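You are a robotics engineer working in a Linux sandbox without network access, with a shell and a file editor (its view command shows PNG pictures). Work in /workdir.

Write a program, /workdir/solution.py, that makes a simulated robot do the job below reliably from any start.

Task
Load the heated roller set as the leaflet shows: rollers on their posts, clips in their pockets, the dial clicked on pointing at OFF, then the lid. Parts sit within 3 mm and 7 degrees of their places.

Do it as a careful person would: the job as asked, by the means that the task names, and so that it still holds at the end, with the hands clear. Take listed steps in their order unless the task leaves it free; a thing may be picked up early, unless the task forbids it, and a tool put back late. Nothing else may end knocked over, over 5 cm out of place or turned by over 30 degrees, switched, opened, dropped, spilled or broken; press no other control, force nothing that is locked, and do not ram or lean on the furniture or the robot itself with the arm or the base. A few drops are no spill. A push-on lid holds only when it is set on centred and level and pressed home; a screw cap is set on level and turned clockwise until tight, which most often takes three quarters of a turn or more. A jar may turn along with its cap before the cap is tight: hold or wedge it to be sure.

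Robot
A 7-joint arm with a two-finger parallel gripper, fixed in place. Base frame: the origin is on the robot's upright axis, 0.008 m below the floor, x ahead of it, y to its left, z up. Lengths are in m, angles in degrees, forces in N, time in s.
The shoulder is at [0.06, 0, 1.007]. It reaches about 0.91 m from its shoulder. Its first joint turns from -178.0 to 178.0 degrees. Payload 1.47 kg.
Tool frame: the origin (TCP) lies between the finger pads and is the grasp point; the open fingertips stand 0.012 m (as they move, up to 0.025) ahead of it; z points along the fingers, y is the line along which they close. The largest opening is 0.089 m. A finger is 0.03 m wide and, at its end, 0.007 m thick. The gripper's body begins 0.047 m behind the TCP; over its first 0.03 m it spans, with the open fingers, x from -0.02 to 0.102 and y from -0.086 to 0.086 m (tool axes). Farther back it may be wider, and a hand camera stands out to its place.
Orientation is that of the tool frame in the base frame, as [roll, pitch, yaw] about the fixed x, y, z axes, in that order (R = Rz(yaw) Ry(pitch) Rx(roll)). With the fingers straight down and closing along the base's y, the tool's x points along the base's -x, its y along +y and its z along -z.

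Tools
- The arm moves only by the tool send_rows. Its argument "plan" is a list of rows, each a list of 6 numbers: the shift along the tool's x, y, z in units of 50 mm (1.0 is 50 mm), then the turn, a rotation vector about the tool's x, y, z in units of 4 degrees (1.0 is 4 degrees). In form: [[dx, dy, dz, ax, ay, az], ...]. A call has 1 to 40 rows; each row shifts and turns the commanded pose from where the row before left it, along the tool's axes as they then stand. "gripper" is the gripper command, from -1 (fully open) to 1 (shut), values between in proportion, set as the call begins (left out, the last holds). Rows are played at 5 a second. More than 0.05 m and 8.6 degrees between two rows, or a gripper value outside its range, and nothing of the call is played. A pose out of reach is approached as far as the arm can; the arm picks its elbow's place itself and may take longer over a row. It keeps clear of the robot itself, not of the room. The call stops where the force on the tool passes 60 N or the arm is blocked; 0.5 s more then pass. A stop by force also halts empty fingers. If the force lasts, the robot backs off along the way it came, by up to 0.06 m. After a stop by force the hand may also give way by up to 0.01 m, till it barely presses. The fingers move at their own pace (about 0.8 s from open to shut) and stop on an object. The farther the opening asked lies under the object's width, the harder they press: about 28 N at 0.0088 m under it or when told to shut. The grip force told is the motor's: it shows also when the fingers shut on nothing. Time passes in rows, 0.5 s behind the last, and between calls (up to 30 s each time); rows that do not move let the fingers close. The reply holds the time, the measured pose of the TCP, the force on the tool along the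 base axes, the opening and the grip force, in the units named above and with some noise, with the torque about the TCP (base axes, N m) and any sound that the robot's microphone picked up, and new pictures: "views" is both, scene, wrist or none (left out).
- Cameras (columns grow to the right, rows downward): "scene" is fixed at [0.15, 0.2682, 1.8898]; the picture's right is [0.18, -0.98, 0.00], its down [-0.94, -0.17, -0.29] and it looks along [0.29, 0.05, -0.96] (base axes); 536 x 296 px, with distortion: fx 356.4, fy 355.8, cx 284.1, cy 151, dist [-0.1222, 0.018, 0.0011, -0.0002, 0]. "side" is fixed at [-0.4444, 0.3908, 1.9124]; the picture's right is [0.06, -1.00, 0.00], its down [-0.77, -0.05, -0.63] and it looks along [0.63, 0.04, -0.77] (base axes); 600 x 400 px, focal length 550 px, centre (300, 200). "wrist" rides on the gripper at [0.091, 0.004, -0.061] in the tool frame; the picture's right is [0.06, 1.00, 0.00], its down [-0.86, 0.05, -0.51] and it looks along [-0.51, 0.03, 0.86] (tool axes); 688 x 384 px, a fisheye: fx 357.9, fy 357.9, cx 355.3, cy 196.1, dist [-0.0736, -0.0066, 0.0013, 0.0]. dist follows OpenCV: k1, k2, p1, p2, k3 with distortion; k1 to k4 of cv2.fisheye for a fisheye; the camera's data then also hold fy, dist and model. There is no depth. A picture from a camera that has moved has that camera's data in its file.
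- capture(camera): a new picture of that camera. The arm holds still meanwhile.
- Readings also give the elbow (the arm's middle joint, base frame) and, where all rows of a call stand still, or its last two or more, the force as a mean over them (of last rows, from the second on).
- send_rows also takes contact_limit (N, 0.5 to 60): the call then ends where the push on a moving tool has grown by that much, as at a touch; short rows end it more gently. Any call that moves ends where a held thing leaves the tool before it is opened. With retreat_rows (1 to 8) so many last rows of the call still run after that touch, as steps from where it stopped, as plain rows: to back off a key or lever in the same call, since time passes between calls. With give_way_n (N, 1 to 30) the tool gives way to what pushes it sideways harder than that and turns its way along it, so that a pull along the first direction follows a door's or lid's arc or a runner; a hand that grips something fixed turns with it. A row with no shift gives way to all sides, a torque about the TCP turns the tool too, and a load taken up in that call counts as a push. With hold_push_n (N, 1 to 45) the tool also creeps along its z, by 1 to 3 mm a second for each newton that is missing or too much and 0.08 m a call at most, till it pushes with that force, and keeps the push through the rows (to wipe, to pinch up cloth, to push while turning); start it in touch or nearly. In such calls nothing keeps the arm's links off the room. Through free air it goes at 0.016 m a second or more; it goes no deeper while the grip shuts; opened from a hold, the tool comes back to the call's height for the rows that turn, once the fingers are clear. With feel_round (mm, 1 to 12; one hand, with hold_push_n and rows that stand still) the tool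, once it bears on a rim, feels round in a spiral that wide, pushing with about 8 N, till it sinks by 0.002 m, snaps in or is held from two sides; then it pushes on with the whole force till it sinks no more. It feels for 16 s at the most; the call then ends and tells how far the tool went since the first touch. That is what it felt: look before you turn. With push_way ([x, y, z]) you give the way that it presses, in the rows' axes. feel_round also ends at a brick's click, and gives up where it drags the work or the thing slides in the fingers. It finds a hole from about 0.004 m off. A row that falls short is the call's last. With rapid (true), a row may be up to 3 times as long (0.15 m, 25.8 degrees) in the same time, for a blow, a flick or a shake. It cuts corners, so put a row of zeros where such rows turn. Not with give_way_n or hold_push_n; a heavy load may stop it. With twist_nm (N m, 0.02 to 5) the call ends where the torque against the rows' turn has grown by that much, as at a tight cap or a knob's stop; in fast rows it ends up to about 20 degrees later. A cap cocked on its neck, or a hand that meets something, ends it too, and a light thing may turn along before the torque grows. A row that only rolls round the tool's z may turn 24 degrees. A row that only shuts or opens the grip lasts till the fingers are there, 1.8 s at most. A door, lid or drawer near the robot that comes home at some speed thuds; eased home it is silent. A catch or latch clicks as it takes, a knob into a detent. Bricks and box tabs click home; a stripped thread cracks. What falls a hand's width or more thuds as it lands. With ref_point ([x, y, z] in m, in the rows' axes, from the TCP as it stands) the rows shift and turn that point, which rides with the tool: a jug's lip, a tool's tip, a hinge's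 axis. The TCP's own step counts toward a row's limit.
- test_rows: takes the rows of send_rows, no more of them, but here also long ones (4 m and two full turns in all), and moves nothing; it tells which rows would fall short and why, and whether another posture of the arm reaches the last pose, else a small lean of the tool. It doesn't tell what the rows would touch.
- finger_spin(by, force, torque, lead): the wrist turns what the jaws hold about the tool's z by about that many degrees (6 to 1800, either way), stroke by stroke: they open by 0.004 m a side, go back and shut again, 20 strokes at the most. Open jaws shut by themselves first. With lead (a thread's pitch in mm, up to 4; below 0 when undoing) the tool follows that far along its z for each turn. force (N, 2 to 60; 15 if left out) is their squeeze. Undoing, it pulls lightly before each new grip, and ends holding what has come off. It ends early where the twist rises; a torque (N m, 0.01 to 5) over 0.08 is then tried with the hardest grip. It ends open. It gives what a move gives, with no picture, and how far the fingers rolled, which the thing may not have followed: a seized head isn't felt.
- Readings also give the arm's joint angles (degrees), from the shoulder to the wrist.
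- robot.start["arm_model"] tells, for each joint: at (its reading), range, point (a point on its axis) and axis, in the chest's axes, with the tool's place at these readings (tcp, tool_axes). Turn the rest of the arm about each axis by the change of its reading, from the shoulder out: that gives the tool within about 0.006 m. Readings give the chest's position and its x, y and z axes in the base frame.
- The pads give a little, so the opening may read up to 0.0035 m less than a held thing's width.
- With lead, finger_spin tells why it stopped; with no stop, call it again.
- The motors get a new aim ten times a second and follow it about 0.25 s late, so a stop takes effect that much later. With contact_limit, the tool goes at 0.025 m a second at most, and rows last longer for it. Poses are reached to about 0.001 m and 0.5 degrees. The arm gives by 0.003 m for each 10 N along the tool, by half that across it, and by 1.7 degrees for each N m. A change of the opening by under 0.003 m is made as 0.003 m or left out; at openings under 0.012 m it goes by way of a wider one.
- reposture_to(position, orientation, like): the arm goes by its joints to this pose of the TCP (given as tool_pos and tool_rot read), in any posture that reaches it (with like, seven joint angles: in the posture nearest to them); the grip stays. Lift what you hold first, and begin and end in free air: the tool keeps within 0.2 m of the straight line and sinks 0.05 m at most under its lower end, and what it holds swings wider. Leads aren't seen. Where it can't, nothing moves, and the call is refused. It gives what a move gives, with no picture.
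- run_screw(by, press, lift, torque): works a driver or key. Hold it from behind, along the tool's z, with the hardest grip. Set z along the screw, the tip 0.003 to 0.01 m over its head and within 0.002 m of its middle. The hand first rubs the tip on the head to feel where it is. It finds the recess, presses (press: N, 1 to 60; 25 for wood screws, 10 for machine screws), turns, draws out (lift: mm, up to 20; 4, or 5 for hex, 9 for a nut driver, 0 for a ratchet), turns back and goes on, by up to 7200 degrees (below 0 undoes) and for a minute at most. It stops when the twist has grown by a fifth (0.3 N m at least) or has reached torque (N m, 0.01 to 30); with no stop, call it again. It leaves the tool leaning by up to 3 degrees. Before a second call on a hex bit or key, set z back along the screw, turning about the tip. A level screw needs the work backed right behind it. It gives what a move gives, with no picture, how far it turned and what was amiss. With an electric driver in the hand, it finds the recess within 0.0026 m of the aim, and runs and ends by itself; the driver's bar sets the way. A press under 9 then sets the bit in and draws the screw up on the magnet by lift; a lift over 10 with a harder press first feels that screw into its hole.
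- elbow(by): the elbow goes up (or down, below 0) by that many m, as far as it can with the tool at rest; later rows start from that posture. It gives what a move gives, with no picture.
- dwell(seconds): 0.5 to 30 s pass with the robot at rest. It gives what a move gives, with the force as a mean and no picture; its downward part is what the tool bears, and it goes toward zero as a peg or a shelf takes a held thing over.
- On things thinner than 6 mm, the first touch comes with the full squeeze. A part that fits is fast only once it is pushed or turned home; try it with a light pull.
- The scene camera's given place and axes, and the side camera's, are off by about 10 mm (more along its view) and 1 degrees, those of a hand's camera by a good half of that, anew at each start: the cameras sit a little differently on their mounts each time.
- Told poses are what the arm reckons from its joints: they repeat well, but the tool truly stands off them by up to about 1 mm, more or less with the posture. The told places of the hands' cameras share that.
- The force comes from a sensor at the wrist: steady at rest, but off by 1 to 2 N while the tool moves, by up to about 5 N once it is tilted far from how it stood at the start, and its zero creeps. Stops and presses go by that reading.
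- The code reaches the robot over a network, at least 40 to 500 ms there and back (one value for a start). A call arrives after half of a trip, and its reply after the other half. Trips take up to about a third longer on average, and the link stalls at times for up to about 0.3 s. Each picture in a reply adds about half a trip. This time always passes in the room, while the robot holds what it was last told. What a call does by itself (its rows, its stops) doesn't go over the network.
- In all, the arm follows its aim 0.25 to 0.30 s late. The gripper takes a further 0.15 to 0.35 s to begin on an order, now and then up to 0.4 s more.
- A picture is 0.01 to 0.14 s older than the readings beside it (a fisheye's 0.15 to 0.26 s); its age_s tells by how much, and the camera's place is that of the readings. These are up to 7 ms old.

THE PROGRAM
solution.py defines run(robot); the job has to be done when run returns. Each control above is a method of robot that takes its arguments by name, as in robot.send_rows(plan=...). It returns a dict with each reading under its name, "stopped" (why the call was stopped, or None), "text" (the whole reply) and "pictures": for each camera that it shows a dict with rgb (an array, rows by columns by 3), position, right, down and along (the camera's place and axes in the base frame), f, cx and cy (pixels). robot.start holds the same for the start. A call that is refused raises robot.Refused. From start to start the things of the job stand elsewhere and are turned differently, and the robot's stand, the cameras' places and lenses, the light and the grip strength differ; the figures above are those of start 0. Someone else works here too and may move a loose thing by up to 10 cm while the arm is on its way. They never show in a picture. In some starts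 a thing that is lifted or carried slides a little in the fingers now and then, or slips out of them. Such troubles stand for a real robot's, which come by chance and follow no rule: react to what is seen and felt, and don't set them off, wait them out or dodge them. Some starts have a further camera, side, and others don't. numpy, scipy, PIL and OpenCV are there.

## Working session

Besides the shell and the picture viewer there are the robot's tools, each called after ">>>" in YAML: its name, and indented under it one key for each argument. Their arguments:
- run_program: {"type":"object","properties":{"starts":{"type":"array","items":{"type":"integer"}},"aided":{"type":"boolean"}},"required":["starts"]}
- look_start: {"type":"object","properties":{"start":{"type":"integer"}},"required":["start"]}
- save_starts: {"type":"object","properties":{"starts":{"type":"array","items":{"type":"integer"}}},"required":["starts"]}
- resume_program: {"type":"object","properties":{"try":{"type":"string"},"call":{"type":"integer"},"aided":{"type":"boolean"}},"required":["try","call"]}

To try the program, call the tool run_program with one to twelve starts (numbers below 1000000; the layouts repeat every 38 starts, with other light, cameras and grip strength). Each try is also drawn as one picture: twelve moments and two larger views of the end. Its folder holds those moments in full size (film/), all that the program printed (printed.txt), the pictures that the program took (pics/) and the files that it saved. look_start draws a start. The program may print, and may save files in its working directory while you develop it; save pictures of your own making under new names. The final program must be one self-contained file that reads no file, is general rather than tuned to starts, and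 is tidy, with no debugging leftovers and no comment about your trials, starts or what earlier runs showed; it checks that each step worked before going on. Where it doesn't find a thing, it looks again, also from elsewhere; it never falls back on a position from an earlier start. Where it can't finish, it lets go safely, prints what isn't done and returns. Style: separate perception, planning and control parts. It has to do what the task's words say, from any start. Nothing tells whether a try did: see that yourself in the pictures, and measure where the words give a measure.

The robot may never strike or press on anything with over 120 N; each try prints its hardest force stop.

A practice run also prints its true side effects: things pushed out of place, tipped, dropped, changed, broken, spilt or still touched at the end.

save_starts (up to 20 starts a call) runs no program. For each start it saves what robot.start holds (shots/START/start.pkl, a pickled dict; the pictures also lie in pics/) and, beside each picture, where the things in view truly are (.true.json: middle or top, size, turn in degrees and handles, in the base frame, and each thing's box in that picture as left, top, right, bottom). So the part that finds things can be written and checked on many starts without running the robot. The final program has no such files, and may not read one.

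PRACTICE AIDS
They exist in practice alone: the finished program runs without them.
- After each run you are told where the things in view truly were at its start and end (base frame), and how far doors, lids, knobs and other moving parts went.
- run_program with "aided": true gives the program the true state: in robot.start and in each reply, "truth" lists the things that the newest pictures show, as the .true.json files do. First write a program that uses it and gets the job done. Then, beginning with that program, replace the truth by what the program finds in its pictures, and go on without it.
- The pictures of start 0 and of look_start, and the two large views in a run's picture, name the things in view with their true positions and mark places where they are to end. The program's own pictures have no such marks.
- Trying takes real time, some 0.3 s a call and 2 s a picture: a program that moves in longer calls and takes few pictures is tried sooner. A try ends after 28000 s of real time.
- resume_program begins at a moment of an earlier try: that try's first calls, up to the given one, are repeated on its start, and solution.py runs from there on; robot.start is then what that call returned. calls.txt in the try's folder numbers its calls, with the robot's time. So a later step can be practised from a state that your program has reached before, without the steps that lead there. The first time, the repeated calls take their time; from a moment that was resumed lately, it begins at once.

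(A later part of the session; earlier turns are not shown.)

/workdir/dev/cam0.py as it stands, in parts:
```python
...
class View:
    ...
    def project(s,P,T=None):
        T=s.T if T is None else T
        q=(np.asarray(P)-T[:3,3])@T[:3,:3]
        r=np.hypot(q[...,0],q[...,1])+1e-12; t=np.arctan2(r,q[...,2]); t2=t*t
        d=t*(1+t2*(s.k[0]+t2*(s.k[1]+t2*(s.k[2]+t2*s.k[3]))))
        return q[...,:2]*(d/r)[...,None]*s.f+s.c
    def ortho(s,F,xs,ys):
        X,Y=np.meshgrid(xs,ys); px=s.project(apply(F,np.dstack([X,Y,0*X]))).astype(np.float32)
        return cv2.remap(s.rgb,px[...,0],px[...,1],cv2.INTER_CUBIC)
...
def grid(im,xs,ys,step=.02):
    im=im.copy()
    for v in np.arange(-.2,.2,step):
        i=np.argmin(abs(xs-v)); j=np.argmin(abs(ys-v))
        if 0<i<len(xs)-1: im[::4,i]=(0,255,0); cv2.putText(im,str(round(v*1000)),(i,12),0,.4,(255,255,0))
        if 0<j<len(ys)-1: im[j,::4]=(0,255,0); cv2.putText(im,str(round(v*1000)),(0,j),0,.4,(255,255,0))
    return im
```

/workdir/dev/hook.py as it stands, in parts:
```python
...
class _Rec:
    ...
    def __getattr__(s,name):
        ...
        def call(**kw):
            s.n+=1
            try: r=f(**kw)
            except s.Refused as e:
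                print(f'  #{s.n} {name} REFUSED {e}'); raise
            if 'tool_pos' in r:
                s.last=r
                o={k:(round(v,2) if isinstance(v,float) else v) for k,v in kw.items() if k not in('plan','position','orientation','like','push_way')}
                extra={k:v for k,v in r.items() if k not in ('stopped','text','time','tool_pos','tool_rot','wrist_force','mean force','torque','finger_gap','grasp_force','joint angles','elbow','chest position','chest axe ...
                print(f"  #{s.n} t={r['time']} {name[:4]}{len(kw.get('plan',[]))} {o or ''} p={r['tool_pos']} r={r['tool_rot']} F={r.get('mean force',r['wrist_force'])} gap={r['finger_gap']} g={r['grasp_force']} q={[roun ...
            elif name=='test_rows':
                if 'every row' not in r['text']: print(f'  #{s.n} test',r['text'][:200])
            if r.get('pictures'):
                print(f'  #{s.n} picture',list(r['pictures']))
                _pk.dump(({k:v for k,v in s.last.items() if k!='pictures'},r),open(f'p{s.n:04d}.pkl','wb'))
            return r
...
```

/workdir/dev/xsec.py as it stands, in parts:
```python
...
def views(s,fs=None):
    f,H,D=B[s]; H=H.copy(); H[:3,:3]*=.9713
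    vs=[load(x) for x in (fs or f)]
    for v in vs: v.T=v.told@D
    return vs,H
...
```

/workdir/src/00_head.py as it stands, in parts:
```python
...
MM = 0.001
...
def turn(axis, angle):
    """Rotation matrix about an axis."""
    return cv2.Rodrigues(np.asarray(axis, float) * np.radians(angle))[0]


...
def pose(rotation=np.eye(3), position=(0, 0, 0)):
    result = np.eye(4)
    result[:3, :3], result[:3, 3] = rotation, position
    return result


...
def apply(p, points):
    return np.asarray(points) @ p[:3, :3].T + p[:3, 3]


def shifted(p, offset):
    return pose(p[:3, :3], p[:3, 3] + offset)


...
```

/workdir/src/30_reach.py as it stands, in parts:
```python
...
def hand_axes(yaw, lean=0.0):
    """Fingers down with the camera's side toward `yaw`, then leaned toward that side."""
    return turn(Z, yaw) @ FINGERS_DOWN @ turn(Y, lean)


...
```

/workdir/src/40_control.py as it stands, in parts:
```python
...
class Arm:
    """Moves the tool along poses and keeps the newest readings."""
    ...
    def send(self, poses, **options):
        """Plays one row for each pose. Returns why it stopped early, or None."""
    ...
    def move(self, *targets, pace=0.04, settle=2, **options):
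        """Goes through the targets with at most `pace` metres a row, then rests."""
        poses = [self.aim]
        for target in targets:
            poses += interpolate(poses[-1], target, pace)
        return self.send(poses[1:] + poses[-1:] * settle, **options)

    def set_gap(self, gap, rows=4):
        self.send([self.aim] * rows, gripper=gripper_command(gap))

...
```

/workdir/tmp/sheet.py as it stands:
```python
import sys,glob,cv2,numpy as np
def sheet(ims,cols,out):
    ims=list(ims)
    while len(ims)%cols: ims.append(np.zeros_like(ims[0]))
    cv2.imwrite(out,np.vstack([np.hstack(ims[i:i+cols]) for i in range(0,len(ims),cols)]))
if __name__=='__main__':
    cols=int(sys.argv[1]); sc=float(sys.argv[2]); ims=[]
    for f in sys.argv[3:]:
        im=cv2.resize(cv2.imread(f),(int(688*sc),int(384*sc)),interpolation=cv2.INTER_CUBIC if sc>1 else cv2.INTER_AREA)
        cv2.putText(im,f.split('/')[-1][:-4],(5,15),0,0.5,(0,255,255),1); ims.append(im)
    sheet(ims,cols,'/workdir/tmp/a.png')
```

View /workdir/tmp/a.png

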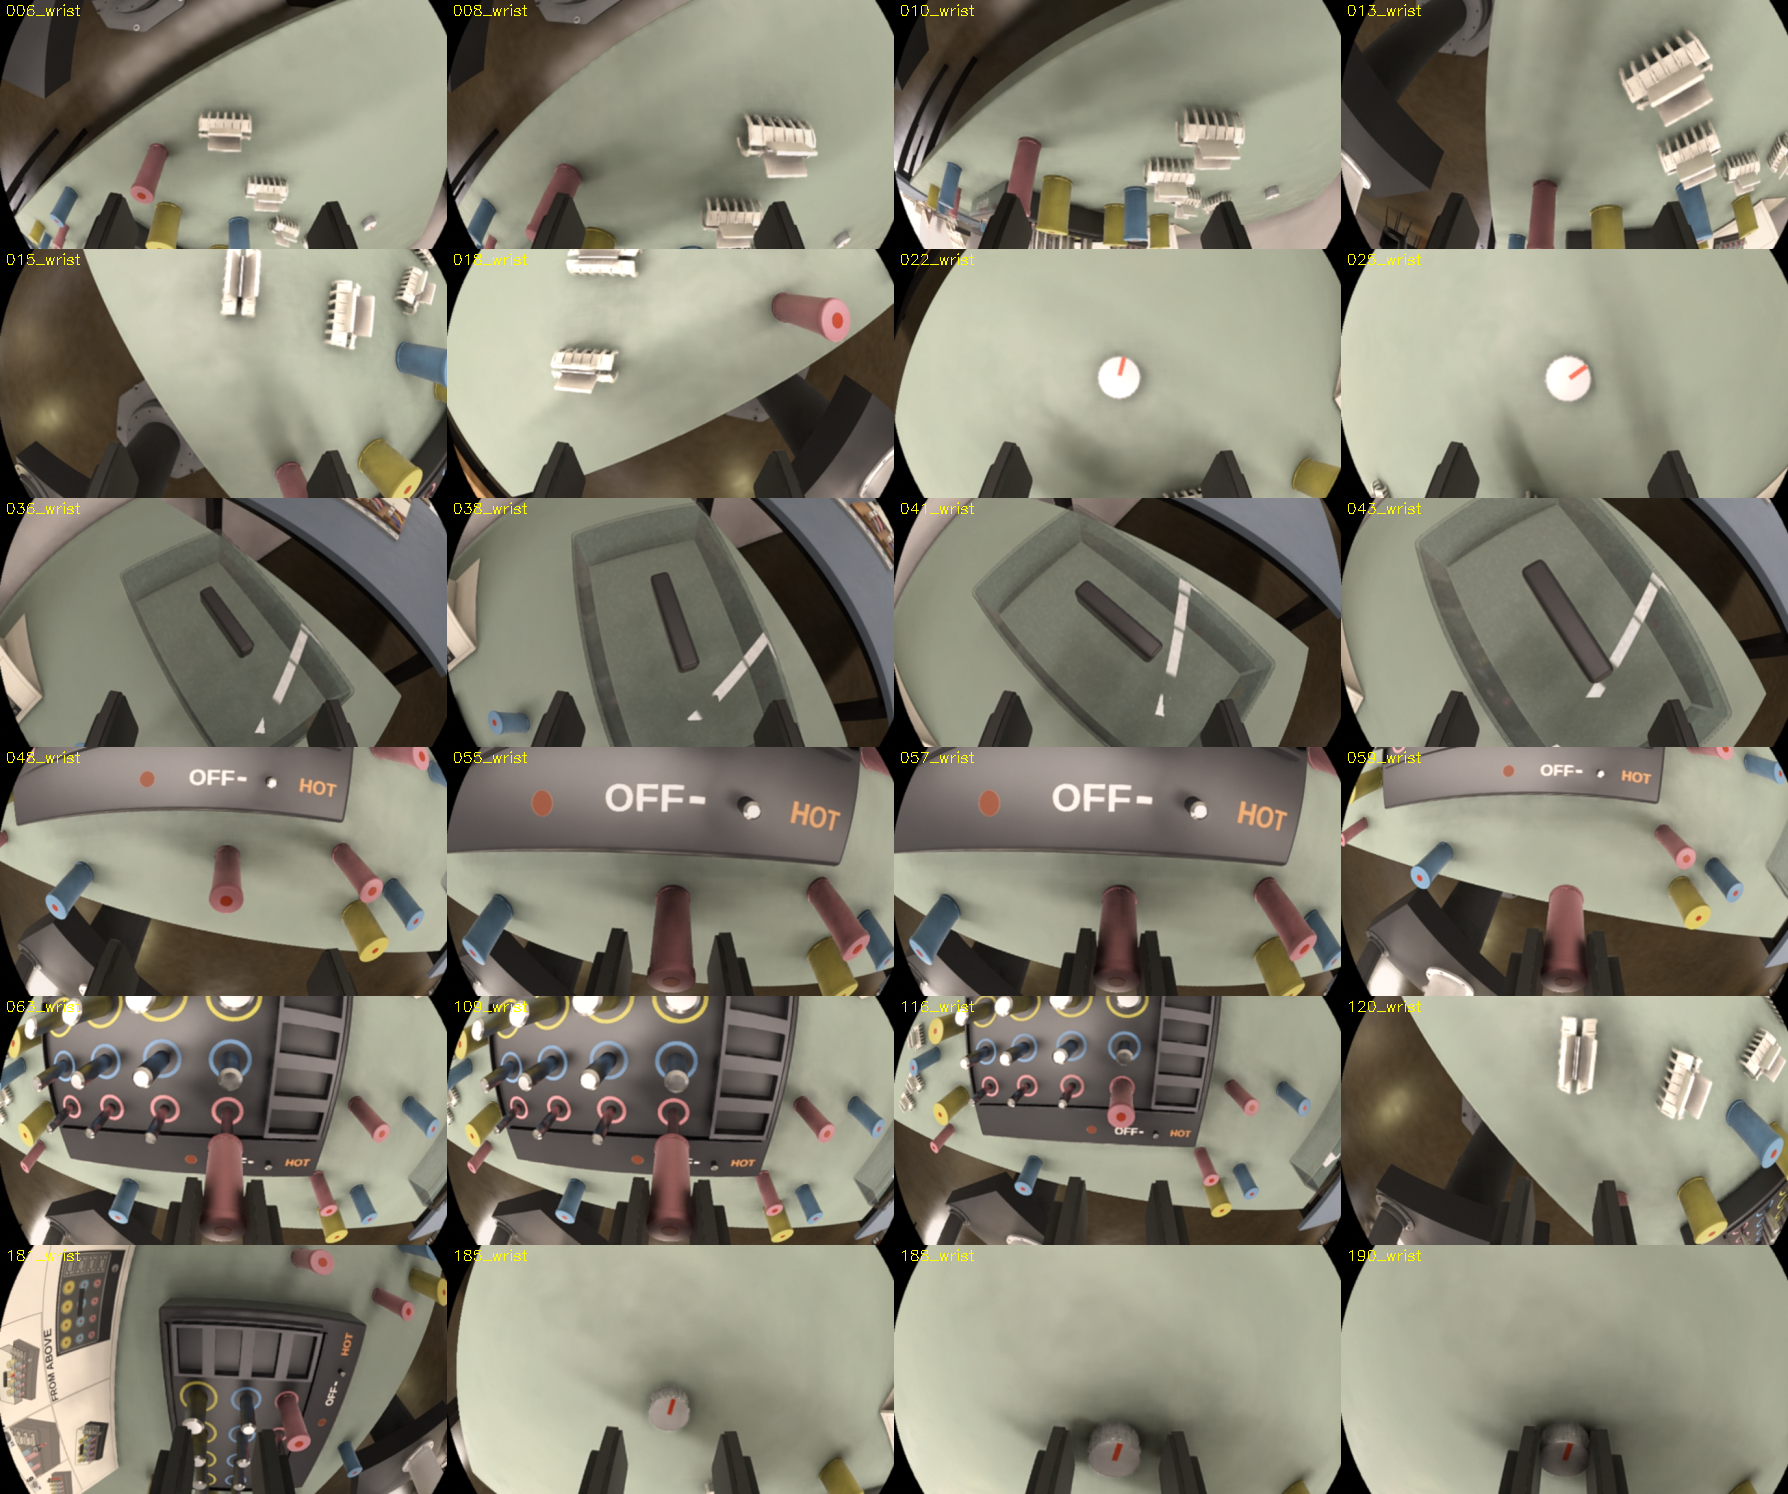

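```bash
cd /workdir; sed -i "s/{r\['stopped'\] or ''} {extra or ''}/{(r['stopped'] or '')[:70]} {({k:v for k,v in extra.items() if not k.startswith('stopped in')}) or ''}/" dev/hook.py
cat > dev/exp1.py <<'E'
def run(robot):
    a=Arm(robot)
    snap=lambda: robot.capture(camera='wrist')
    S=.985; H=pose(turn(Z,-26.83),[.4684,.3714,.7928]); zt=.748
    def feel(Q,n,w):
        a.send([a.aim]*2,hold_push_n=n,feel_round=w,push_way=(a.aim[:3,:3].T@-Z).tolist()); a.aim=a.pose
        print('  felt',(a.pose[:3,3]-Q)*1000, a.reading['stopped'])
    R=hand_axes(63.2)
    for off in [(1,0),(2,1),(-1,-3),(-4,1)]:
        Q=apply(H,np.array([.049,-.028,.063])*S)+.005*Z; O=R@[off[0]*MM,off[1]*MM,0]
        a.move(shifted(a.aim,Z*(Q[2]+.055-a.aim[2,3])),pace=.01)
        a.move(pose(R,Q+O+.049*Z)); print('  off',off)
        a.move(pose(R,Q+O-.003*Z),pace=.002,contact_limit=4)
        feel(Q,8,5)
    a.set_gap(.03); a.move(shifted(a.aim,.06*Z),pace=.015); snap()
    P=np.array([.097,.492,zt+.036+.015]); R=hand_axes(106)
    a.move(pose(R,P+.13*Z)); a.set_gap(.04); a.move(pose(R,P+.04*Z)); snap(); a.move(pose(R,P),pace=.01); snap(); a.set_gap(0); snap()
    a.move(pose(R,P+.13*Z)); snap(); R=hand_axes(-26.83)
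    Q=apply(H,np.array([.1065,.038,0])*S)+.051*Z; a.move(pose(R,Q+.09*Z))
    for off in [(0,0),(1.5,0),(3,0),(-1.5,0),(0,1.5),(0,-3)]:
        O=R@[off[0]*MM,off[1]*MM,0]
        a.move(shifted(a.aim,Z*(Q[2]+.025-a.aim[2,3])),pace=.01)
        a.move(pose(R,Q+O+.015*Z)); print('  off',off); 
        if off==(0,0): snap()
        a.move(pose(R,Q+O-.003*Z),pace=.0015,contact_limit=3); print('  rest',(a.pose[:3,3]-Q)*1000)
        feel(Q,8,5)
    a.set_gap(.026); a.move(shifted(a.aim,.09*Z),pace=.015); snap()
    R=hand_axes(80,8); P=np.array([.202,.717,zt+.005])-.024*R[:,2]
    a.move(pose(R,P+.14*Z-.03*Y)); a.set_gap(.045); a.move(pose(R,P+.04*Z)); snap(); a.move(pose(R,P),pace=.004,contact_limit=4); snap(); a.set_gap(0); snap()
    a.move(pose(R,P+.04*Z),pose(R,P+.15*Z-.04*Y)); snap()
    R=hand_axes(153.17+14,8); Q=apply(H,np.array([.0903,-.081,0])*S)+.005*Z-.024*R[:,2]; a.move(pose(R,Q+.11*Z))
    for off in [(0,0),(1.5,0),(0,-3)]:
        O=R@[off[0]*MM,off[1]*MM,0]
        a.move(shifted(a.aim,Z*(Q[2]+.025-a.aim[2,3])),pace=.004)
        a.move(pose(R,Q+O+.015*Z)); print('  off',off); 
        snap()
        a.move(pose(R,Q+O-.003*Z),pace=.0015,contact_limit=3); print('  rest',(a.pose[:3,3]-Q)*1000)
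        feel(Q,20,5); snap()
    a.set_gap(.035); a.move(shifted(a.aim,.06*Z),pace=.015); snap()
E
cat src/00_head.py src/30_reach.py src/40_control.py dev/exp1.py dev/hook.py > solution.py
```

```text
(no output)
```

>>> resume_program:
  try: "007_start0"
  call: 51

```text
start 0: the program ran to its end; ended at 345 s after 90 calls; force stops 0; side effects: none; picture: runs/008_start0/film.png
truly, at the start (base frame, m): roller heater middle [0.468, 0.372, 0.793], turned -27.0 degrees; large heated roller middle [0.259, 0.411, 0.779], turned -37.0 degrees; large heated roller middle [0.331, 0.506, 0.779], turned 177.0 degrees; large heated roller middle [0.564, 0.085, 0.779], turned 116.0 degrees; large heated roller middle [0.367, 0.6, 0.779], turned -159.0 degrees; medium heated roller middle [0.619, 0.096, 0.779], turned -65.0 degrees; medium heated roller middle [0.313, 0.253, 0.779], turned -37.0 degrees; medium heated roller middle [0.247, 0.503, 0.779], turned -171.0 degrees; medium heated roller middle [0.717, 0.219, 0.779], turned -96.0 degrees; small heated roller middle [0.558, 0.168, 0.779], turned -78.0 degrees; small heated roller middle [0.169, 0.383, 0.779], turned -33.0 degrees; small heated roller middle [0.46, 0.205, 0.779], turned -42.0 degrees; small heated roller middle [0.627, 0.255, 0.779], turned 61.0 degrees; white roller clip middle [0.111, 0.434, 0.766], turned -72.0 degrees; white roller clip middle [0.167, 0.501, 0.766], turned -78.0 degrees; white roller clip middle [0.241, 0.624, 0.766], turned 176.0 degrees
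truly, at the end (base frame, m): roller heater middle [0.473, 0.363, 0.793], turned -29.0 degrees; large heated roller middle [0.259, 0.411, 0.779], turned -37.0 degrees; large heated roller middle [0.331, 0.506, 0.779], turned 177.0 degrees; large heated roller middle [0.564, 0.085, 0.779], turned 116.0 degrees; large heated roller middle [0.367, 0.6, 0.779], turned -159.0 degrees; medium heated roller middle [0.619, 0.096, 0.779], turned -65.0 degrees; medium heated roller middle [0.313, 0.253, 0.779], turned -37.0 degrees; medium heated roller middle [0.247, 0.503, 0.779], turned -171.0 degrees; medium heated roller middle [0.717, 0.219, 0.779], turned -96.0 degrees; small heated roller middle [0.558, 0.168, 0.779], turned -78.0 degrees; small heated roller middle [0.182, 0.378, 0.779], turned -34.0 degrees; small heated roller middle [0.502, 0.316, 0.824], turned -45.0 degrees; small heated roller middle [0.627, 0.255, 0.779], turned 61.0 degrees; white roller clip middle [0.576, 0.36, 0.82], turned 154.0 degrees; white roller clip middle [0.167, 0.501, 0.766], turned -78.0 degrees; white roller clip middle [0.241, 0.624, 0.766], turned 176.0 degrees
 cpu 1
```

```bash
cd /workdir; f=runs/008_start0/log.txt; grep -E "off|rest|felt|feel|limit|sound|'gripper': 1" $f | sed 's/ q=\[[^]]*\]//; s/ r=\[[^]]*\]//; s/: the force on the tool changed.*//' | cut -c1-330;  python3 tmp/sheet.py 4 .65 $(ls runs/008_start0/pics/*wrist.png | tail -17 | sed -n '2,6p;11,17p')
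```

```text
  off (1, 0)
  #3 t=75.0 send29 {'contact_limit': 4} p=[0.4984, 0.3256, 0.9033] F=[-0.3, -0.5, 0.0] gap=0.0208 g=28.3 stopped in row 6
  #4 t=81.8 send2 {'hold_push_n': 8, 'feel_round': 5} p=[0.4987, 0.3253, 0.8588] F=[-1.23, -1.92, 3.87] gap=0.0208 g=28.2 stopped in row 2: it sank and bears again, or is held from two sides;  {'the tool went since the first touch': [-0.0002, -0.0005, -0.0446]}
  felt [-0.3212  0.2952 -1.055 ] stopped in row 2: it sank and bears again, or is held from two sides; the commanded pose is now the measured one
  off (2, 1)
  #7 t=86.8 send29 {'contact_limit': 4} p=[0.5006, 0.3262, 0.9034] F=[-0.4, -0.2, -0.1] gap=0.0208 g=28.1 stopped in row 6
  #8 t=93.0 send2 {'hold_push_n': 8, 'feel_round': 5} p=[0.4992, 0.3251, 0.8588] F=[-1.21, -0.88, 3.54] gap=0.0208 g=28.2 stopped in row 2: it sank and bears again, or is held from two sides;  {'the tool went since the first touch': [-0.0013, -0.0015, -0.0446]}
  felt [ 0.1788  0.0952 -1.055 ] stopped in row 2: it sank and bears again, or is held from two sides; the commanded pose is now the measured one
  off (-1, -3)
  #11 t=98.0 send29 {'contact_limit': 4} p=[0.4965, 0.3263, 0.9042] F=[0.0, -0.1, 0.4] gap=0.0208 g=28.1 stopped in row 5
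  #12 t=102.7 send2 {'hold_push_n': 8, 'feel_round': 5} p=[0.4992, 0.3249, 0.8588] F=[-0.45, -0.37, 1.87] gap=0.0208 g=27.1 stopped in row 2: it sank and bears again, or is held from two sides;  {'the tool went since the first touch': [0.0024, -0.0015, -0.0453]}
  felt [ 0.1788 -0.1048 -1.055 ] stopped in row 2: it sank and bears again, or is held from two sides; the commanded pose is now the measured one
  off (-4, 1)
  #15 t=107.7 send29 {'contact_limit': 4} p=[0.4982, 0.3216, 0.9042] F=[-0.1, 0.0, 0.2] gap=0.0208 g=27.7 stopped in row 5
  #16 t=113.9 send2 {'hold_push_n': 8, 'feel_round': 5} p=[0.4987, 0.325, 0.8589] F=[-0.3, -0.19, 3.26] gap=0.0208 g=27.8 stopped in row 2: it sank and bears again, or is held from two sides;  {'the tool went since the first touch': [-0.0001, 0.0035, -0.0453]}
  felt [-0.3212 -0.0048 -0.955 ] stopped in row 2: it sank and bears again, or is held from two sides; the commanded pose is now the measured one
  #26 t=128.7 send4 {'gripper': 1.0} p=[0.0977, 0.4921, 0.7993] F=[0.13, 0.02, -0.04] gap=0.0163 g=28.2  
  off (0, 0)
  #34 t=142.0 send15 {'contact_limit': 3} p=[0.579, 0.3576, 0.8435] F=[-0.7, 0.5, 0.1] gap=0.0163 g=28.3 stopped in row 13
  rest [ 0.0965  0.1466 -0.3   ]
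  #35 t=159.2 send2 {'hold_push_n': 8, 'feel_round': 5} p=[0.5729, 0.3554, 0.8433] F=[-0.24, -0.48, 7.62] gap=0.0163 g=28.0  {'the tool went since the first touch': [-0.0062, -0.0027, 0.0]}
  felt [-6.0035 -2.0534 -0.5   ] None
  off (1.5, 0)
  #38 t=163.2 send15 {'contact_limit': 3} p=[0.5761, 0.3604, 0.8531] F=[-0.1, -0.1, 0.2] gap=0.0163 g=27.6 stopped in row 3
  rest [-2.8035  2.9466  9.3   ]
  #39 t=180.4 send2 {'hold_push_n': 8, 'feel_round': 5} p=[0.5713, 0.3578, 0.8531] F=[-0.17, -0.13, 7.55] gap=0.0163 g=28.2  {'the tool went since the first touch': [-0.0051, -0.0026, 0.0]}
  felt [-7.6035  0.3466  9.3   ] None
  off (3, 0)
  #42 t=184.1 send15 {'contact_limit': 3} p=[0.5778, 0.3576, 0.853] F=[-0.1, 0.1, 0.9] gap=0.0163 g=27.1 stopped in row 3
  rest [-1.1035  0.1466  9.2   ]
  #43 t=201.3 send2 {'hold_push_n': 8, 'feel_round': 5} p=[0.5734, 0.3559, 0.853] F=[-0.51, 0.56, 7.58] gap=0.0163 g=28.1  {'the tool went since the first touch': [-0.0054, -0.0021, 0.0001]}
  felt [-5.5035 -1.5534  9.2   ] None
  off (-1.5, 0)
  #46 t=205.1 send15 {'contact_limit': 3} p=[0.574, 0.3593, 0.853] F=[-0.2, 0.0, 0.6] gap=0.0163 g=27.9 stopped in row 3
  rest [-4.9035  1.8466  9.2   ]
  #47 t=222.3 send2 {'hold_push_n': 8, 'feel_round': 5} p=[0.5693, 0.3577, 0.853] F=[0.01, -0.15, 7.67] gap=0.0163 g=27.8  {'the tool went since the first touch': [-0.0054, -0.0021, 0.0]}
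  felt [-9.6035  0.2466  9.2   ] None
  off (0, 1.5)
  #50 t=226.1 send15 {'contact_limit': 3} p=[0.5753, 0.3569, 0.8528] F=[-0.1, 0.1, 0.3] gap=0.0163 g=28.0 stopped in row 3
  rest [-3.6035 -0.5534  9.    ]
  #51 t=243.2 send2 {'hold_push_n': 8, 'feel_round': 5} p=[0.5701, 0.3549, 0.8531] F=[0.04, -0.06, 7.66] gap=0.0163 g=28.0  {'the tool went since the first touch': [-0.0057, -0.0023, 0.0]}
  felt [-8.8035 -2.5534  9.3   ] None
  off (0, -3)
  #54 t=247.0 send15 {'contact_limit': 3} p=[0.5767, 0.3609, 0.8529] F=[0.0, 0.0, 0.8] gap=0.0163 g=28.2 stopped in row 3
  rest [-2.2035  3.4466  9.1   ]
  #55 t=264.2 send2 {'hold_push_n': 8, 'feel_round': 5} p=[0.5724, 0.3591, 0.8527] F=[0.06, -0.01, 7.66] gap=0.0163 g=27.4  {'the tool went since the first touch': [-0.005, -0.0023, 0.0]}
  felt [-6.5035  1.6466  8.9   ] None
  #63 t=279.8 send13 {'contact_limit': 4} p=[0.1972, 0.7137, 0.7738] F=[-0.06, -0.47, 1.32] gap=0.0451 g=0.0 stopped in row 13
  #65 t=281.9 send4 {'gripper': 1.0} p=[0.1971, 0.7137, 0.7753] F=[0.48, -0.19, 1.87] gap=0.0244 g=27.9  
  off (0, 0)
  #73 t=296.9 send15 {'contact_limit': 3} p=[0.5144, 0.2595, 0.8288] F=[-0.1, 0.0, 0.1] gap=0.0244 g=27.3 stopped in row 9
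  rest [-0.6167  0.1829  7.2336]
  #74 t=314.1 send2 {'hold_push_n': 20, 'feel_round': 5} p=[0.5165, 0.2656, 0.8272] F=[-0.89, -1.03, 7.77] gap=0.0244 g=27.5  {'the tool went since the first touch': [0.0024, 0.006, -0.0014]}
  felt [1.4833 6.2829 5.6336] None
  off (1.5, 0)
  #79 t=319.3 send15 {'contact_limit': 3} p=[0.5162, 0.2566, 0.828] F=[-0.3, -0.1, 0.3] gap=0.0244 g=27.3 stopped in row 6
  rest [ 1.1833 -2.7171  6.4336]
  #80 t=327.1 send2 {'hold_push_n': 20, 'feel_round': 5} p=[0.518, 0.2518, 0.821] F=[-1.67, -0.69, 7.93] gap=0.0244 g=28.1 stopped in row 2: it sank and bears again, or is held from two sides;  {'the tool went since the first touch': [0.002, -0.0052, -0.0069]}
  felt [ 2.9833 -7.5171 -0.5664] stopped in row 2: it sank and bears again, or is held from two sides; the commanded pose is now the measured one
  off (0, -3)
  #85 t=333.0 send15 {'contact_limit': 3} p=[0.5149, 0.2564, 0.8274] F=[0.1, 0.2, 0.1] gap=0.0244 g=27.6 stopped in row 8
  rest [-0.1167 -2.9171  5.8336]
  #86 t=340.5 send2 {'hold_push_n': 20, 'feel_round': 5} p=[0.5167, 0.249, 0.821] F=[-1.85, -1.15, 7.98] gap=0.0244 g=27.9 stopped in row 2: it sank and bears again, or is held from two sides;  {'the tool went since the first touch': [0.0017, -0.0072, -0.0066]}
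  felt [  1.6833 -10.3171  -0.5664] stopped in row 2: it sank and bears again, or is held from two sides; the commanded pose is now the measured one
```

View /workdir/tmp/a.png

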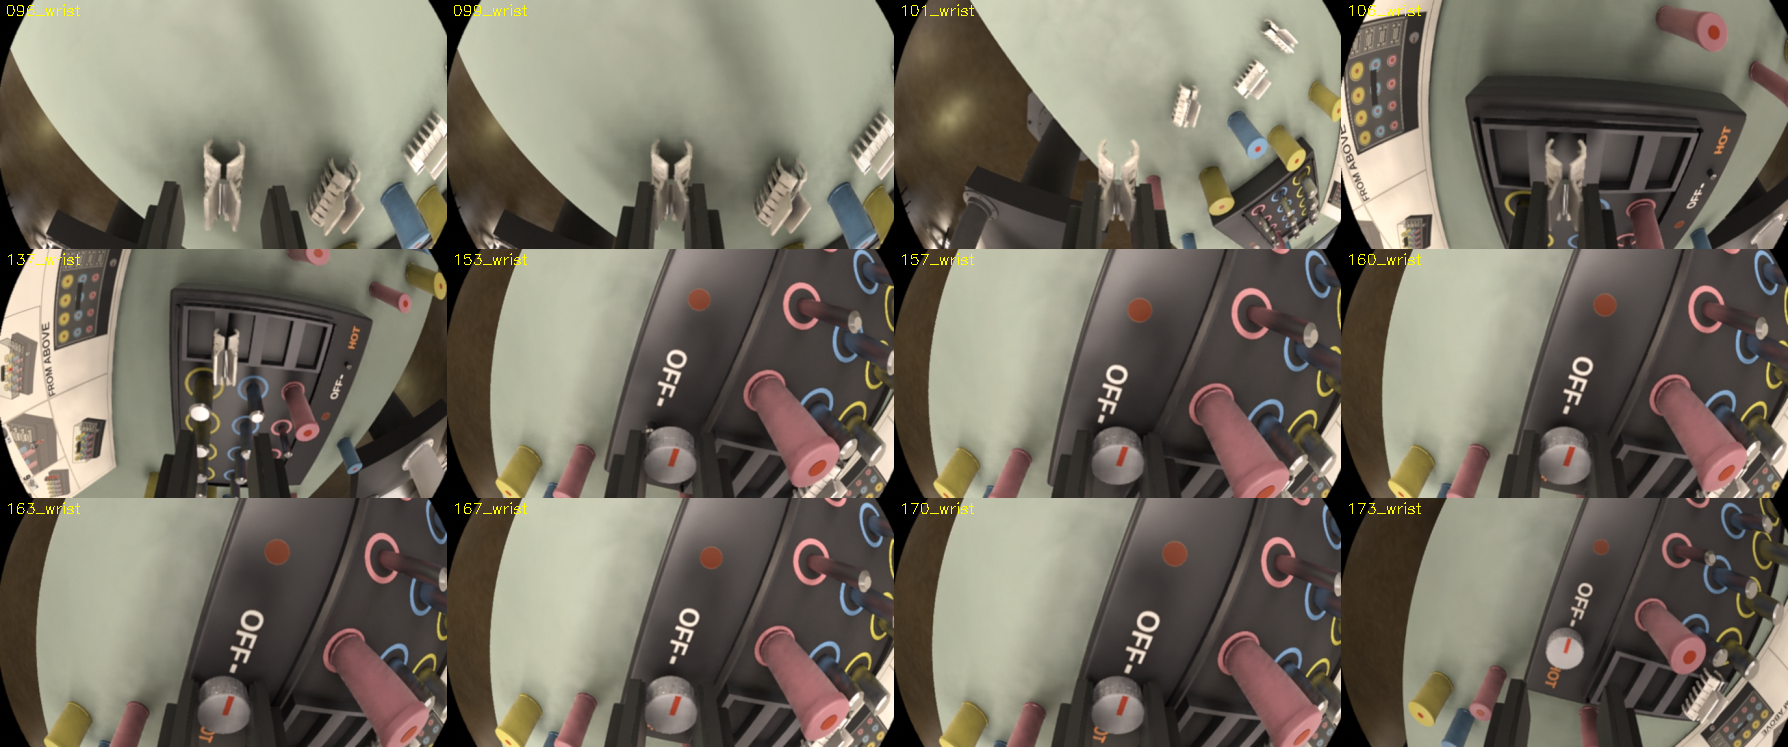

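```bash
cd /workdir; tail -3 runs/008_start0/calls.txt
cat > dev/exp1.py <<'E'
def run(robot):
    a=Arm(robot)
    snap=lambda: robot.capture(camera='wrist')
    def look(t,yaw,dist,lean=0):
        R=hand_axes(yaw,lean); T=pose(R,np.array(t)-dist*R@[-.51,0,.86]-R@[.091,0,-.061])
        a.move(T,settle=3); snap()
    Q=np.array([.5167,.249,.821])+.024*hand_axes(167,8)[:,2]; Q[2]=.7928+.025
    R=hand_axes(-117); a.move(pose(R,Q+.07*Z)); snap(); a.set_gap(0); a.move(pose(R,Q+.025*Z)); snap()
    a.move(pose(R,Q),pace=.0015,contact_limit=3); print('  top',(a.pose[:3,3]-Q)*1000)
    for n in (10,20,30,45):
        a.send([a.aim]*6,hold_push_n=n); a.aim=a.pose; print('  ',n,a.reading['text'].replace('\n',' | '))
        a.move(pose(R,Q+.022*Z)); a.move(pose(R,Q),pace=.0015,contact_limit=3); print('  top',(a.pose[:3,3]-Q)*1000)
    a.move(pose(R,Q+.03*Z)); D=np.array([-.04,.02,0]); a.move(pose(R,Q+D+.01*Z)); a.move(pose(R,Q+D-.005*Z),pace=.0015,contact_limit=3); print('  deck',(a.pose[:3,3]-Q)*1000)
    a.move(pose(R,Q+.03*Z)); a.set_gap(.04); a.move(pose(R,Q+.005*Z)); a.set_gap(0); a.move(pose(R,Q+.02*Z),pace=.001,contact_limit=2); a.set_gap(.04)
    a.move(pose(R,Q+.1*Z)); a.set_gap(.089); snap()
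    for yaw,l in ((-60,15),(30,30),(120,10)): look([.473,.363,.79],yaw,.25,l)
E
cat src/00_head.py src/30_reach.py src/40_control.py dev/exp1.py dev/hook.py > solution.py
```

```text
139 342.8 s send_rows
140 344.8 s send_rows
141 344.8 s capture
```

>>> resume_program:
  try: "008_start0"
  call: 141

```text
start 0: the program ran to its end; ended at 405 s after 36 calls; force stops 0; side effects: none; picture: runs/009_start0/film.png
truly, at the start (base frame, m): roller heater middle [0.468, 0.372, 0.793], turned -27.0 degrees; large heated roller middle [0.259, 0.411, 0.779], turned -37.0 degrees; large heated roller middle [0.331, 0.506, 0.779], turned 177.0 degrees; large heated roller middle [0.564, 0.085, 0.779], turned 116.0 degrees; large heated roller middle [0.367, 0.6, 0.779], turned -159.0 degrees; medium heated roller middle [0.619, 0.096, 0.779], turned -65.0 degrees; medium heated roller middle [0.313, 0.253, 0.779], turned -37.0 degrees; medium heated roller middle [0.247, 0.503, 0.779], turned -171.0 degrees; medium heated roller middle [0.717, 0.219, 0.779], turned -96.0 degrees; small heated roller middle [0.558, 0.168, 0.779], turned -78.0 degrees; small heated roller middle [0.169, 0.383, 0.779], turned -33.0 degrees; small heated roller middle [0.46, 0.205, 0.779], turned -42.0 degrees; small heated roller middle [0.627, 0.255, 0.779], turned 61.0 degrees; white roller clip middle [0.111, 0.434, 0.766], turned -72.0 degrees; white roller clip middle [0.167, 0.501, 0.766], turned -78.0 degrees; white roller clip middle [0.241, 0.624, 0.766], turned 176.0 degrees
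truly, at the end (base frame, m): roller heater middle [0.473, 0.363, 0.793], turned -29.0 degrees; large heated roller middle [0.259, 0.411, 0.779], turned -37.0 degrees; large heated roller middle [0.331, 0.506, 0.779], turned 177.0 degrees; large heated roller middle [0.564, 0.085, 0.779], turned 116.0 degrees; large heated roller middle [0.367, 0.6, 0.779], turned -159.0 degrees; medium heated roller middle [0.619, 0.096, 0.779], turned -65.0 degrees; medium heated roller middle [0.313, 0.253, 0.779], turned -37.0 degrees; medium heated roller middle [0.247, 0.503, 0.779], turned -171.0 degrees; medium heated roller middle [0.717, 0.219, 0.779], turned -96.0 degrees; small heated roller middle [0.558, 0.168, 0.779], turned -78.0 degrees; small heated roller middle [0.182, 0.378, 0.779], turned -34.0 degrees; small heated roller middle [0.502, 0.316, 0.824], turned -45.0 degrees; small heated roller middle [0.627, 0.255, 0.779], turned 61.0 degrees; white roller clip middle [0.577, 0.361, 0.82], turned 154.0 degrees; white roller clip middle [0.167, 0.501, 0.766], turned -78.0 degrees; white roller clip middle [0.241, 0.624, 0.766], turned 176.0 degrees
 cpu 0
```

```bash
cd /workdir; f=runs/009_start0/log.txt; grep -E "top|deck|hold|limit|sound|'gripper': 1" $f | grep -v 'time:' | sed 's/ q=\[[^]]*\]//; s/ r=\[[^]]*\]//; s/: the force on the tool changed.*//' | cut -c1-230; grep -i -E "click|sound|heard" $f | cut -c1-600 | head -2; sed -n '/#80 /,/#83 /p' runs/008_start0/log.txt | cut -c1-150;  python3 tmp/sheet.py 3 .7 $(ls runs/009_start0/pics/*wrist.png | tail -6)
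```

```text
  #3 t=355.5 send4 {'gripper': 1.0} p=[0.5139, 0.2498, 0.8872] F=[-0.16, 0.32, -0.24] gap=0.0 g=20.3  
  #6 t=359.1 send19 {'contact_limit': 3} p=[0.5133, 0.2496, 0.8341] F=[-0.3, 0.1, 0.8] gap=0.0 g=22.2 stopped in row 8
  top [-0.1455 -0.1514 16.3   ]
  #7 t=360.9 send6 {'hold_push_n': 10} p=[0.5137, 0.2501, 0.834] F=[-2.98, -1.72, 9.04] gap=0.0 g=22.5  
  #9 t=363.3 send17 {'contact_limit': 3} p=[0.5131, 0.2492, 0.8343] F=[-0.3, 0.0, 0.1] gap=0.0 g=22.2 stopped in row 3
  top [-0.3455 -0.5514 16.5   ]
  #10 t=365.1 send6 {'hold_push_n': 20} p=[0.5136, 0.2494, 0.8338] F=[-6.8, -3.98, 16.96] gap=0.0 g=22.6  
  #12 t=367.3 send17 {'contact_limit': 3} p=[0.5136, 0.2496, 0.8342] F=[-0.7, -0.2, 1.0] gap=0.0 g=22.1 stopped in row 2
  top [ 0.1545 -0.1514 16.4   ]
  #13 t=369.1 send6 {'hold_push_n': 30} p=[0.5137, 0.2493, 0.8329] F=[-9.66, -5.67, 23.28] gap=0.0 g=22.7  {'heard': 'snap'}
  #15 t=371.4 send17 {'contact_limit': 3} p=[0.5136, 0.2495, 0.8331] F=[-1.2, -0.3, 1.8] gap=0.0 g=21.8 stopped in row 3
  top [ 0.1545 -0.2514 15.3   ]
  #16 t=373.2 send6 {'hold_push_n': 45} p=[0.5137, 0.2497, 0.8328] F=[-14.1, -9.26, 32.68] gap=0.0 g=22.5  
  #18 t=375.5 send17 {'contact_limit': 3} p=[0.5135, 0.2493, 0.8331] F=[-2.3, -2.3, 5.1] gap=0.0 g=22.1 stopped in row 3
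  top [ 0.0545 -0.4514 15.3   ]
  #21 t=380.8 send13 {'contact_limit': 3} p=[0.4727, 0.2707, 0.817] F=[-0.2, 0.3, 0.5] gap=0.0 g=20.2 stopped in row 11
  deck [-40.7455  20.9486  -0.8   ]
  #25 t=387.5 send4 {'gripper': 1.0} p=[0.5124, 0.2501, 0.823] F=[-1.1, 0.77, 0.01] gap=0.0244 g=27.8  
  #26 t=388.9 send18 {'contact_limit': 2} p=[0.5123, 0.2501, 0.823] F=[-1.3, 0.7, -0.4] gap=0.0244 g=27.9 stopped in row 4
  #13 t=369.1 send6 {'hold_push_n': 30} p=[0.5137, 0.2493, 0.8329] r=[179.9, -0.2, -117.0] F=[-9.66, -5.67, 23.28] gap=0.0 g=22.7 q=[15, 20, 15, 116, -7, 46, 151]  {'heard': 'snap'}
   30 time: 369.1 | tool_pos: [0.5137, 0.2493, 0.8329] | tool_rot: [179.9, -0.2, -117.0] | wrist_force: [-12.5, -7.3, 29.5] | mean force: [-9.66, -5.67, 23.28] | torque: [-0.22, 0.34, 0.02] | finger_gap: 0.0 | grasp_force: 22.7 | joint angles: [15.0, 19.8, 14.6, 115.6, -6.9, 45.6, 150.6] | elbow: [0.1991, 0.051, 1.2651] | joints allow a turn about the tool's z of: [30.0, -360.0] | chest position: [-0.001, -0.0001, 1.0069] | chest axes: [[1.0, 0.0, 0.0008], [0.0, 1.0, 0.0004], [-0.0008, -0.0004, 1.0]] | heard: snap
  #80 t=327.1 send2 {'hold_push_n': 20, 'feel_round': 5} p=[0.518, 0.2518, 0.821] r=[179.6, -8.4, 166.7] F=[-1.67, -0.69, 7.93] gap=0.0244 g=28.1 q=[-
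  felt [ 2.9833 -7.5171 -0.5664] stopped in row 2: it sank and bears again, or is held from two sides; the commanded pose is now the measured one
  #81 picture ['wrist']
  #82 t=329.6 send9  p=[0.5185, 0.2517, 0.8449] r=[179.6, -8.3, 166.7] F=[-0.16, 0.18, -0.31] gap=0.0244 g=27.9 q=[-23, 38, 59, 106, -29, 62, -120]  
  #83 t=330.7 send3  p=[0.5151, 0.2562, 0.8351] r=[180.0, -8.1, 167.1] F=[-0.05, 0.03, -0.32] gap=0.0244 g=28.0 q=[-22, 38, 58, 106, -30, 61, -119]  
```

View /workdir/tmp/a.png

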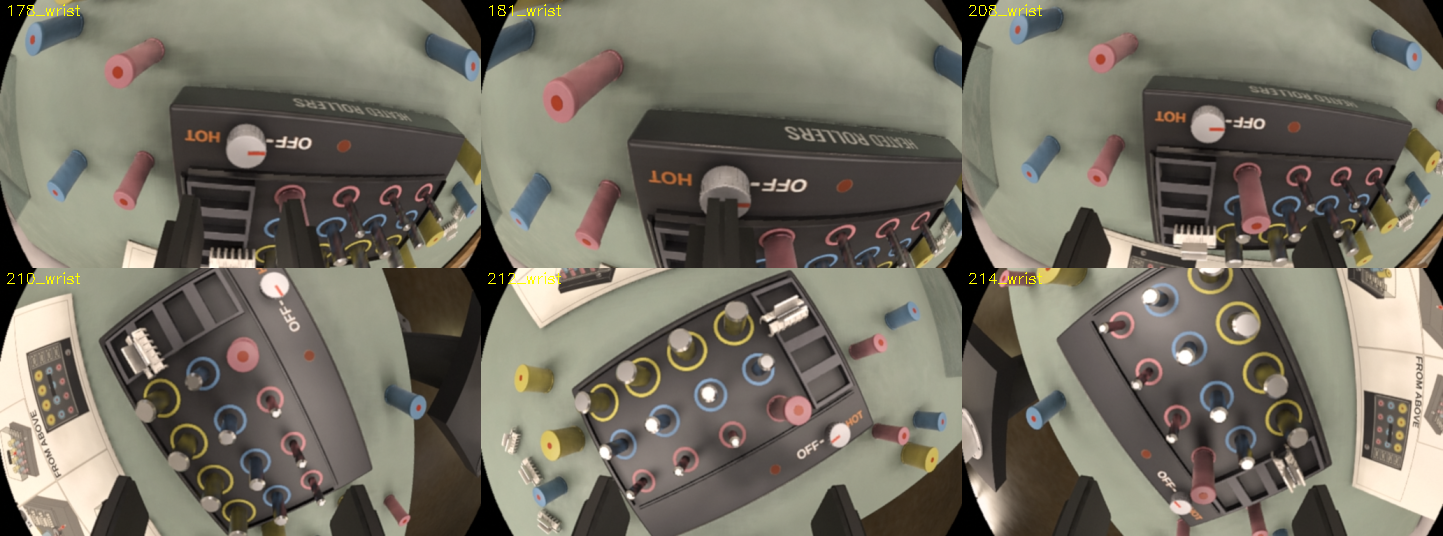

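```bash
cd /workdir
cat > tmp/t.py <<'E'
import sys; sys.path.insert(0,'dev')
from xsec import *
def aimed(v,c,half,n=400,up=(0,0,1)):
    d=np.array(c)-v.T[:3,3]; d/=np.linalg.norm(d); r=np.cross(d,up); r/=np.linalg.norm(r); u=np.cross(r,d)
    xs=np.linspace(-half,half,n); return v.ortho(pose(np.c_[r,u,-d],c),xs,xs[::-1])
f7=sorted(glob.glob('runs/007_start0/p0*.pkl')); f8=sorted(glob.glob('runs/008_start0/p0*.pkl'))
vs,H=views(0,['runs/005_start0/09_clip.pkl','runs/005_start0/03_clip.pkl']+f7[1:6]+f8[2:3])
ims=[aimed(v,[.111,.434,.766] if i<2 else [.097,.492,.766],.03) for i,v in enumerate(vs)]
top=np.vstack([np.hstack(ims[:4]),np.hstack(ims[4:])])
vs,H=views(0,f7[1:6]+f8[1:3]); C=pose(rot('z',-74)*.985,[.097,.492,.748])
g=np.mgrid[-.03:.03:.0005,-.02:.02:.0005,-.005:.045:.0005].transpose(1,2,3,0); occ=True
for v in vs:
    c=cv2.GaussianBlur(v.rgb.astype(np.float32),(0,0),.7); m=((c[...,0]-c[...,1])>0).astype(np.uint8); m=cv2.morphologyEx(m,cv2.MORPH_CLOSE,np.ones((3,3)))
    px=v.project(apply(C,g)).round().astype(int); occ=occ&((m[px[...,1].clip(0,383),px[...,0].clip(0,687)]>0)|(px[...,1]<0))
def show(a,xs,ys): return grid(cv2.cvtColor(cv2.resize((a/a.max()*255).astype(np.uint8).T[::-1],None,fx=4,fy=4),cv2.COLOR_GRAY2RGB),np.arange(*xs,.000125),np.arange(*ys,-.000125),.005)
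b=[show(occ.sum(0),(-.02,.02),(.045,-.005)),show(occ.sum(1),(-.03,.03),(.045,-.005)),np.pad(show(occ.sum(2),(-.03,.03),(.02,-.02)),((0,80),(0,0),(0,0)))]
b=np.hstack(b); b=np.pad(b,((0,0),(0,1600-b.shape[1]),(0,0)))
cv2.imwrite('tmp/a.png',np.vstack([top,b])[...,::-1])
E
python3 tmp/t.py
```

```text
(no output)
```

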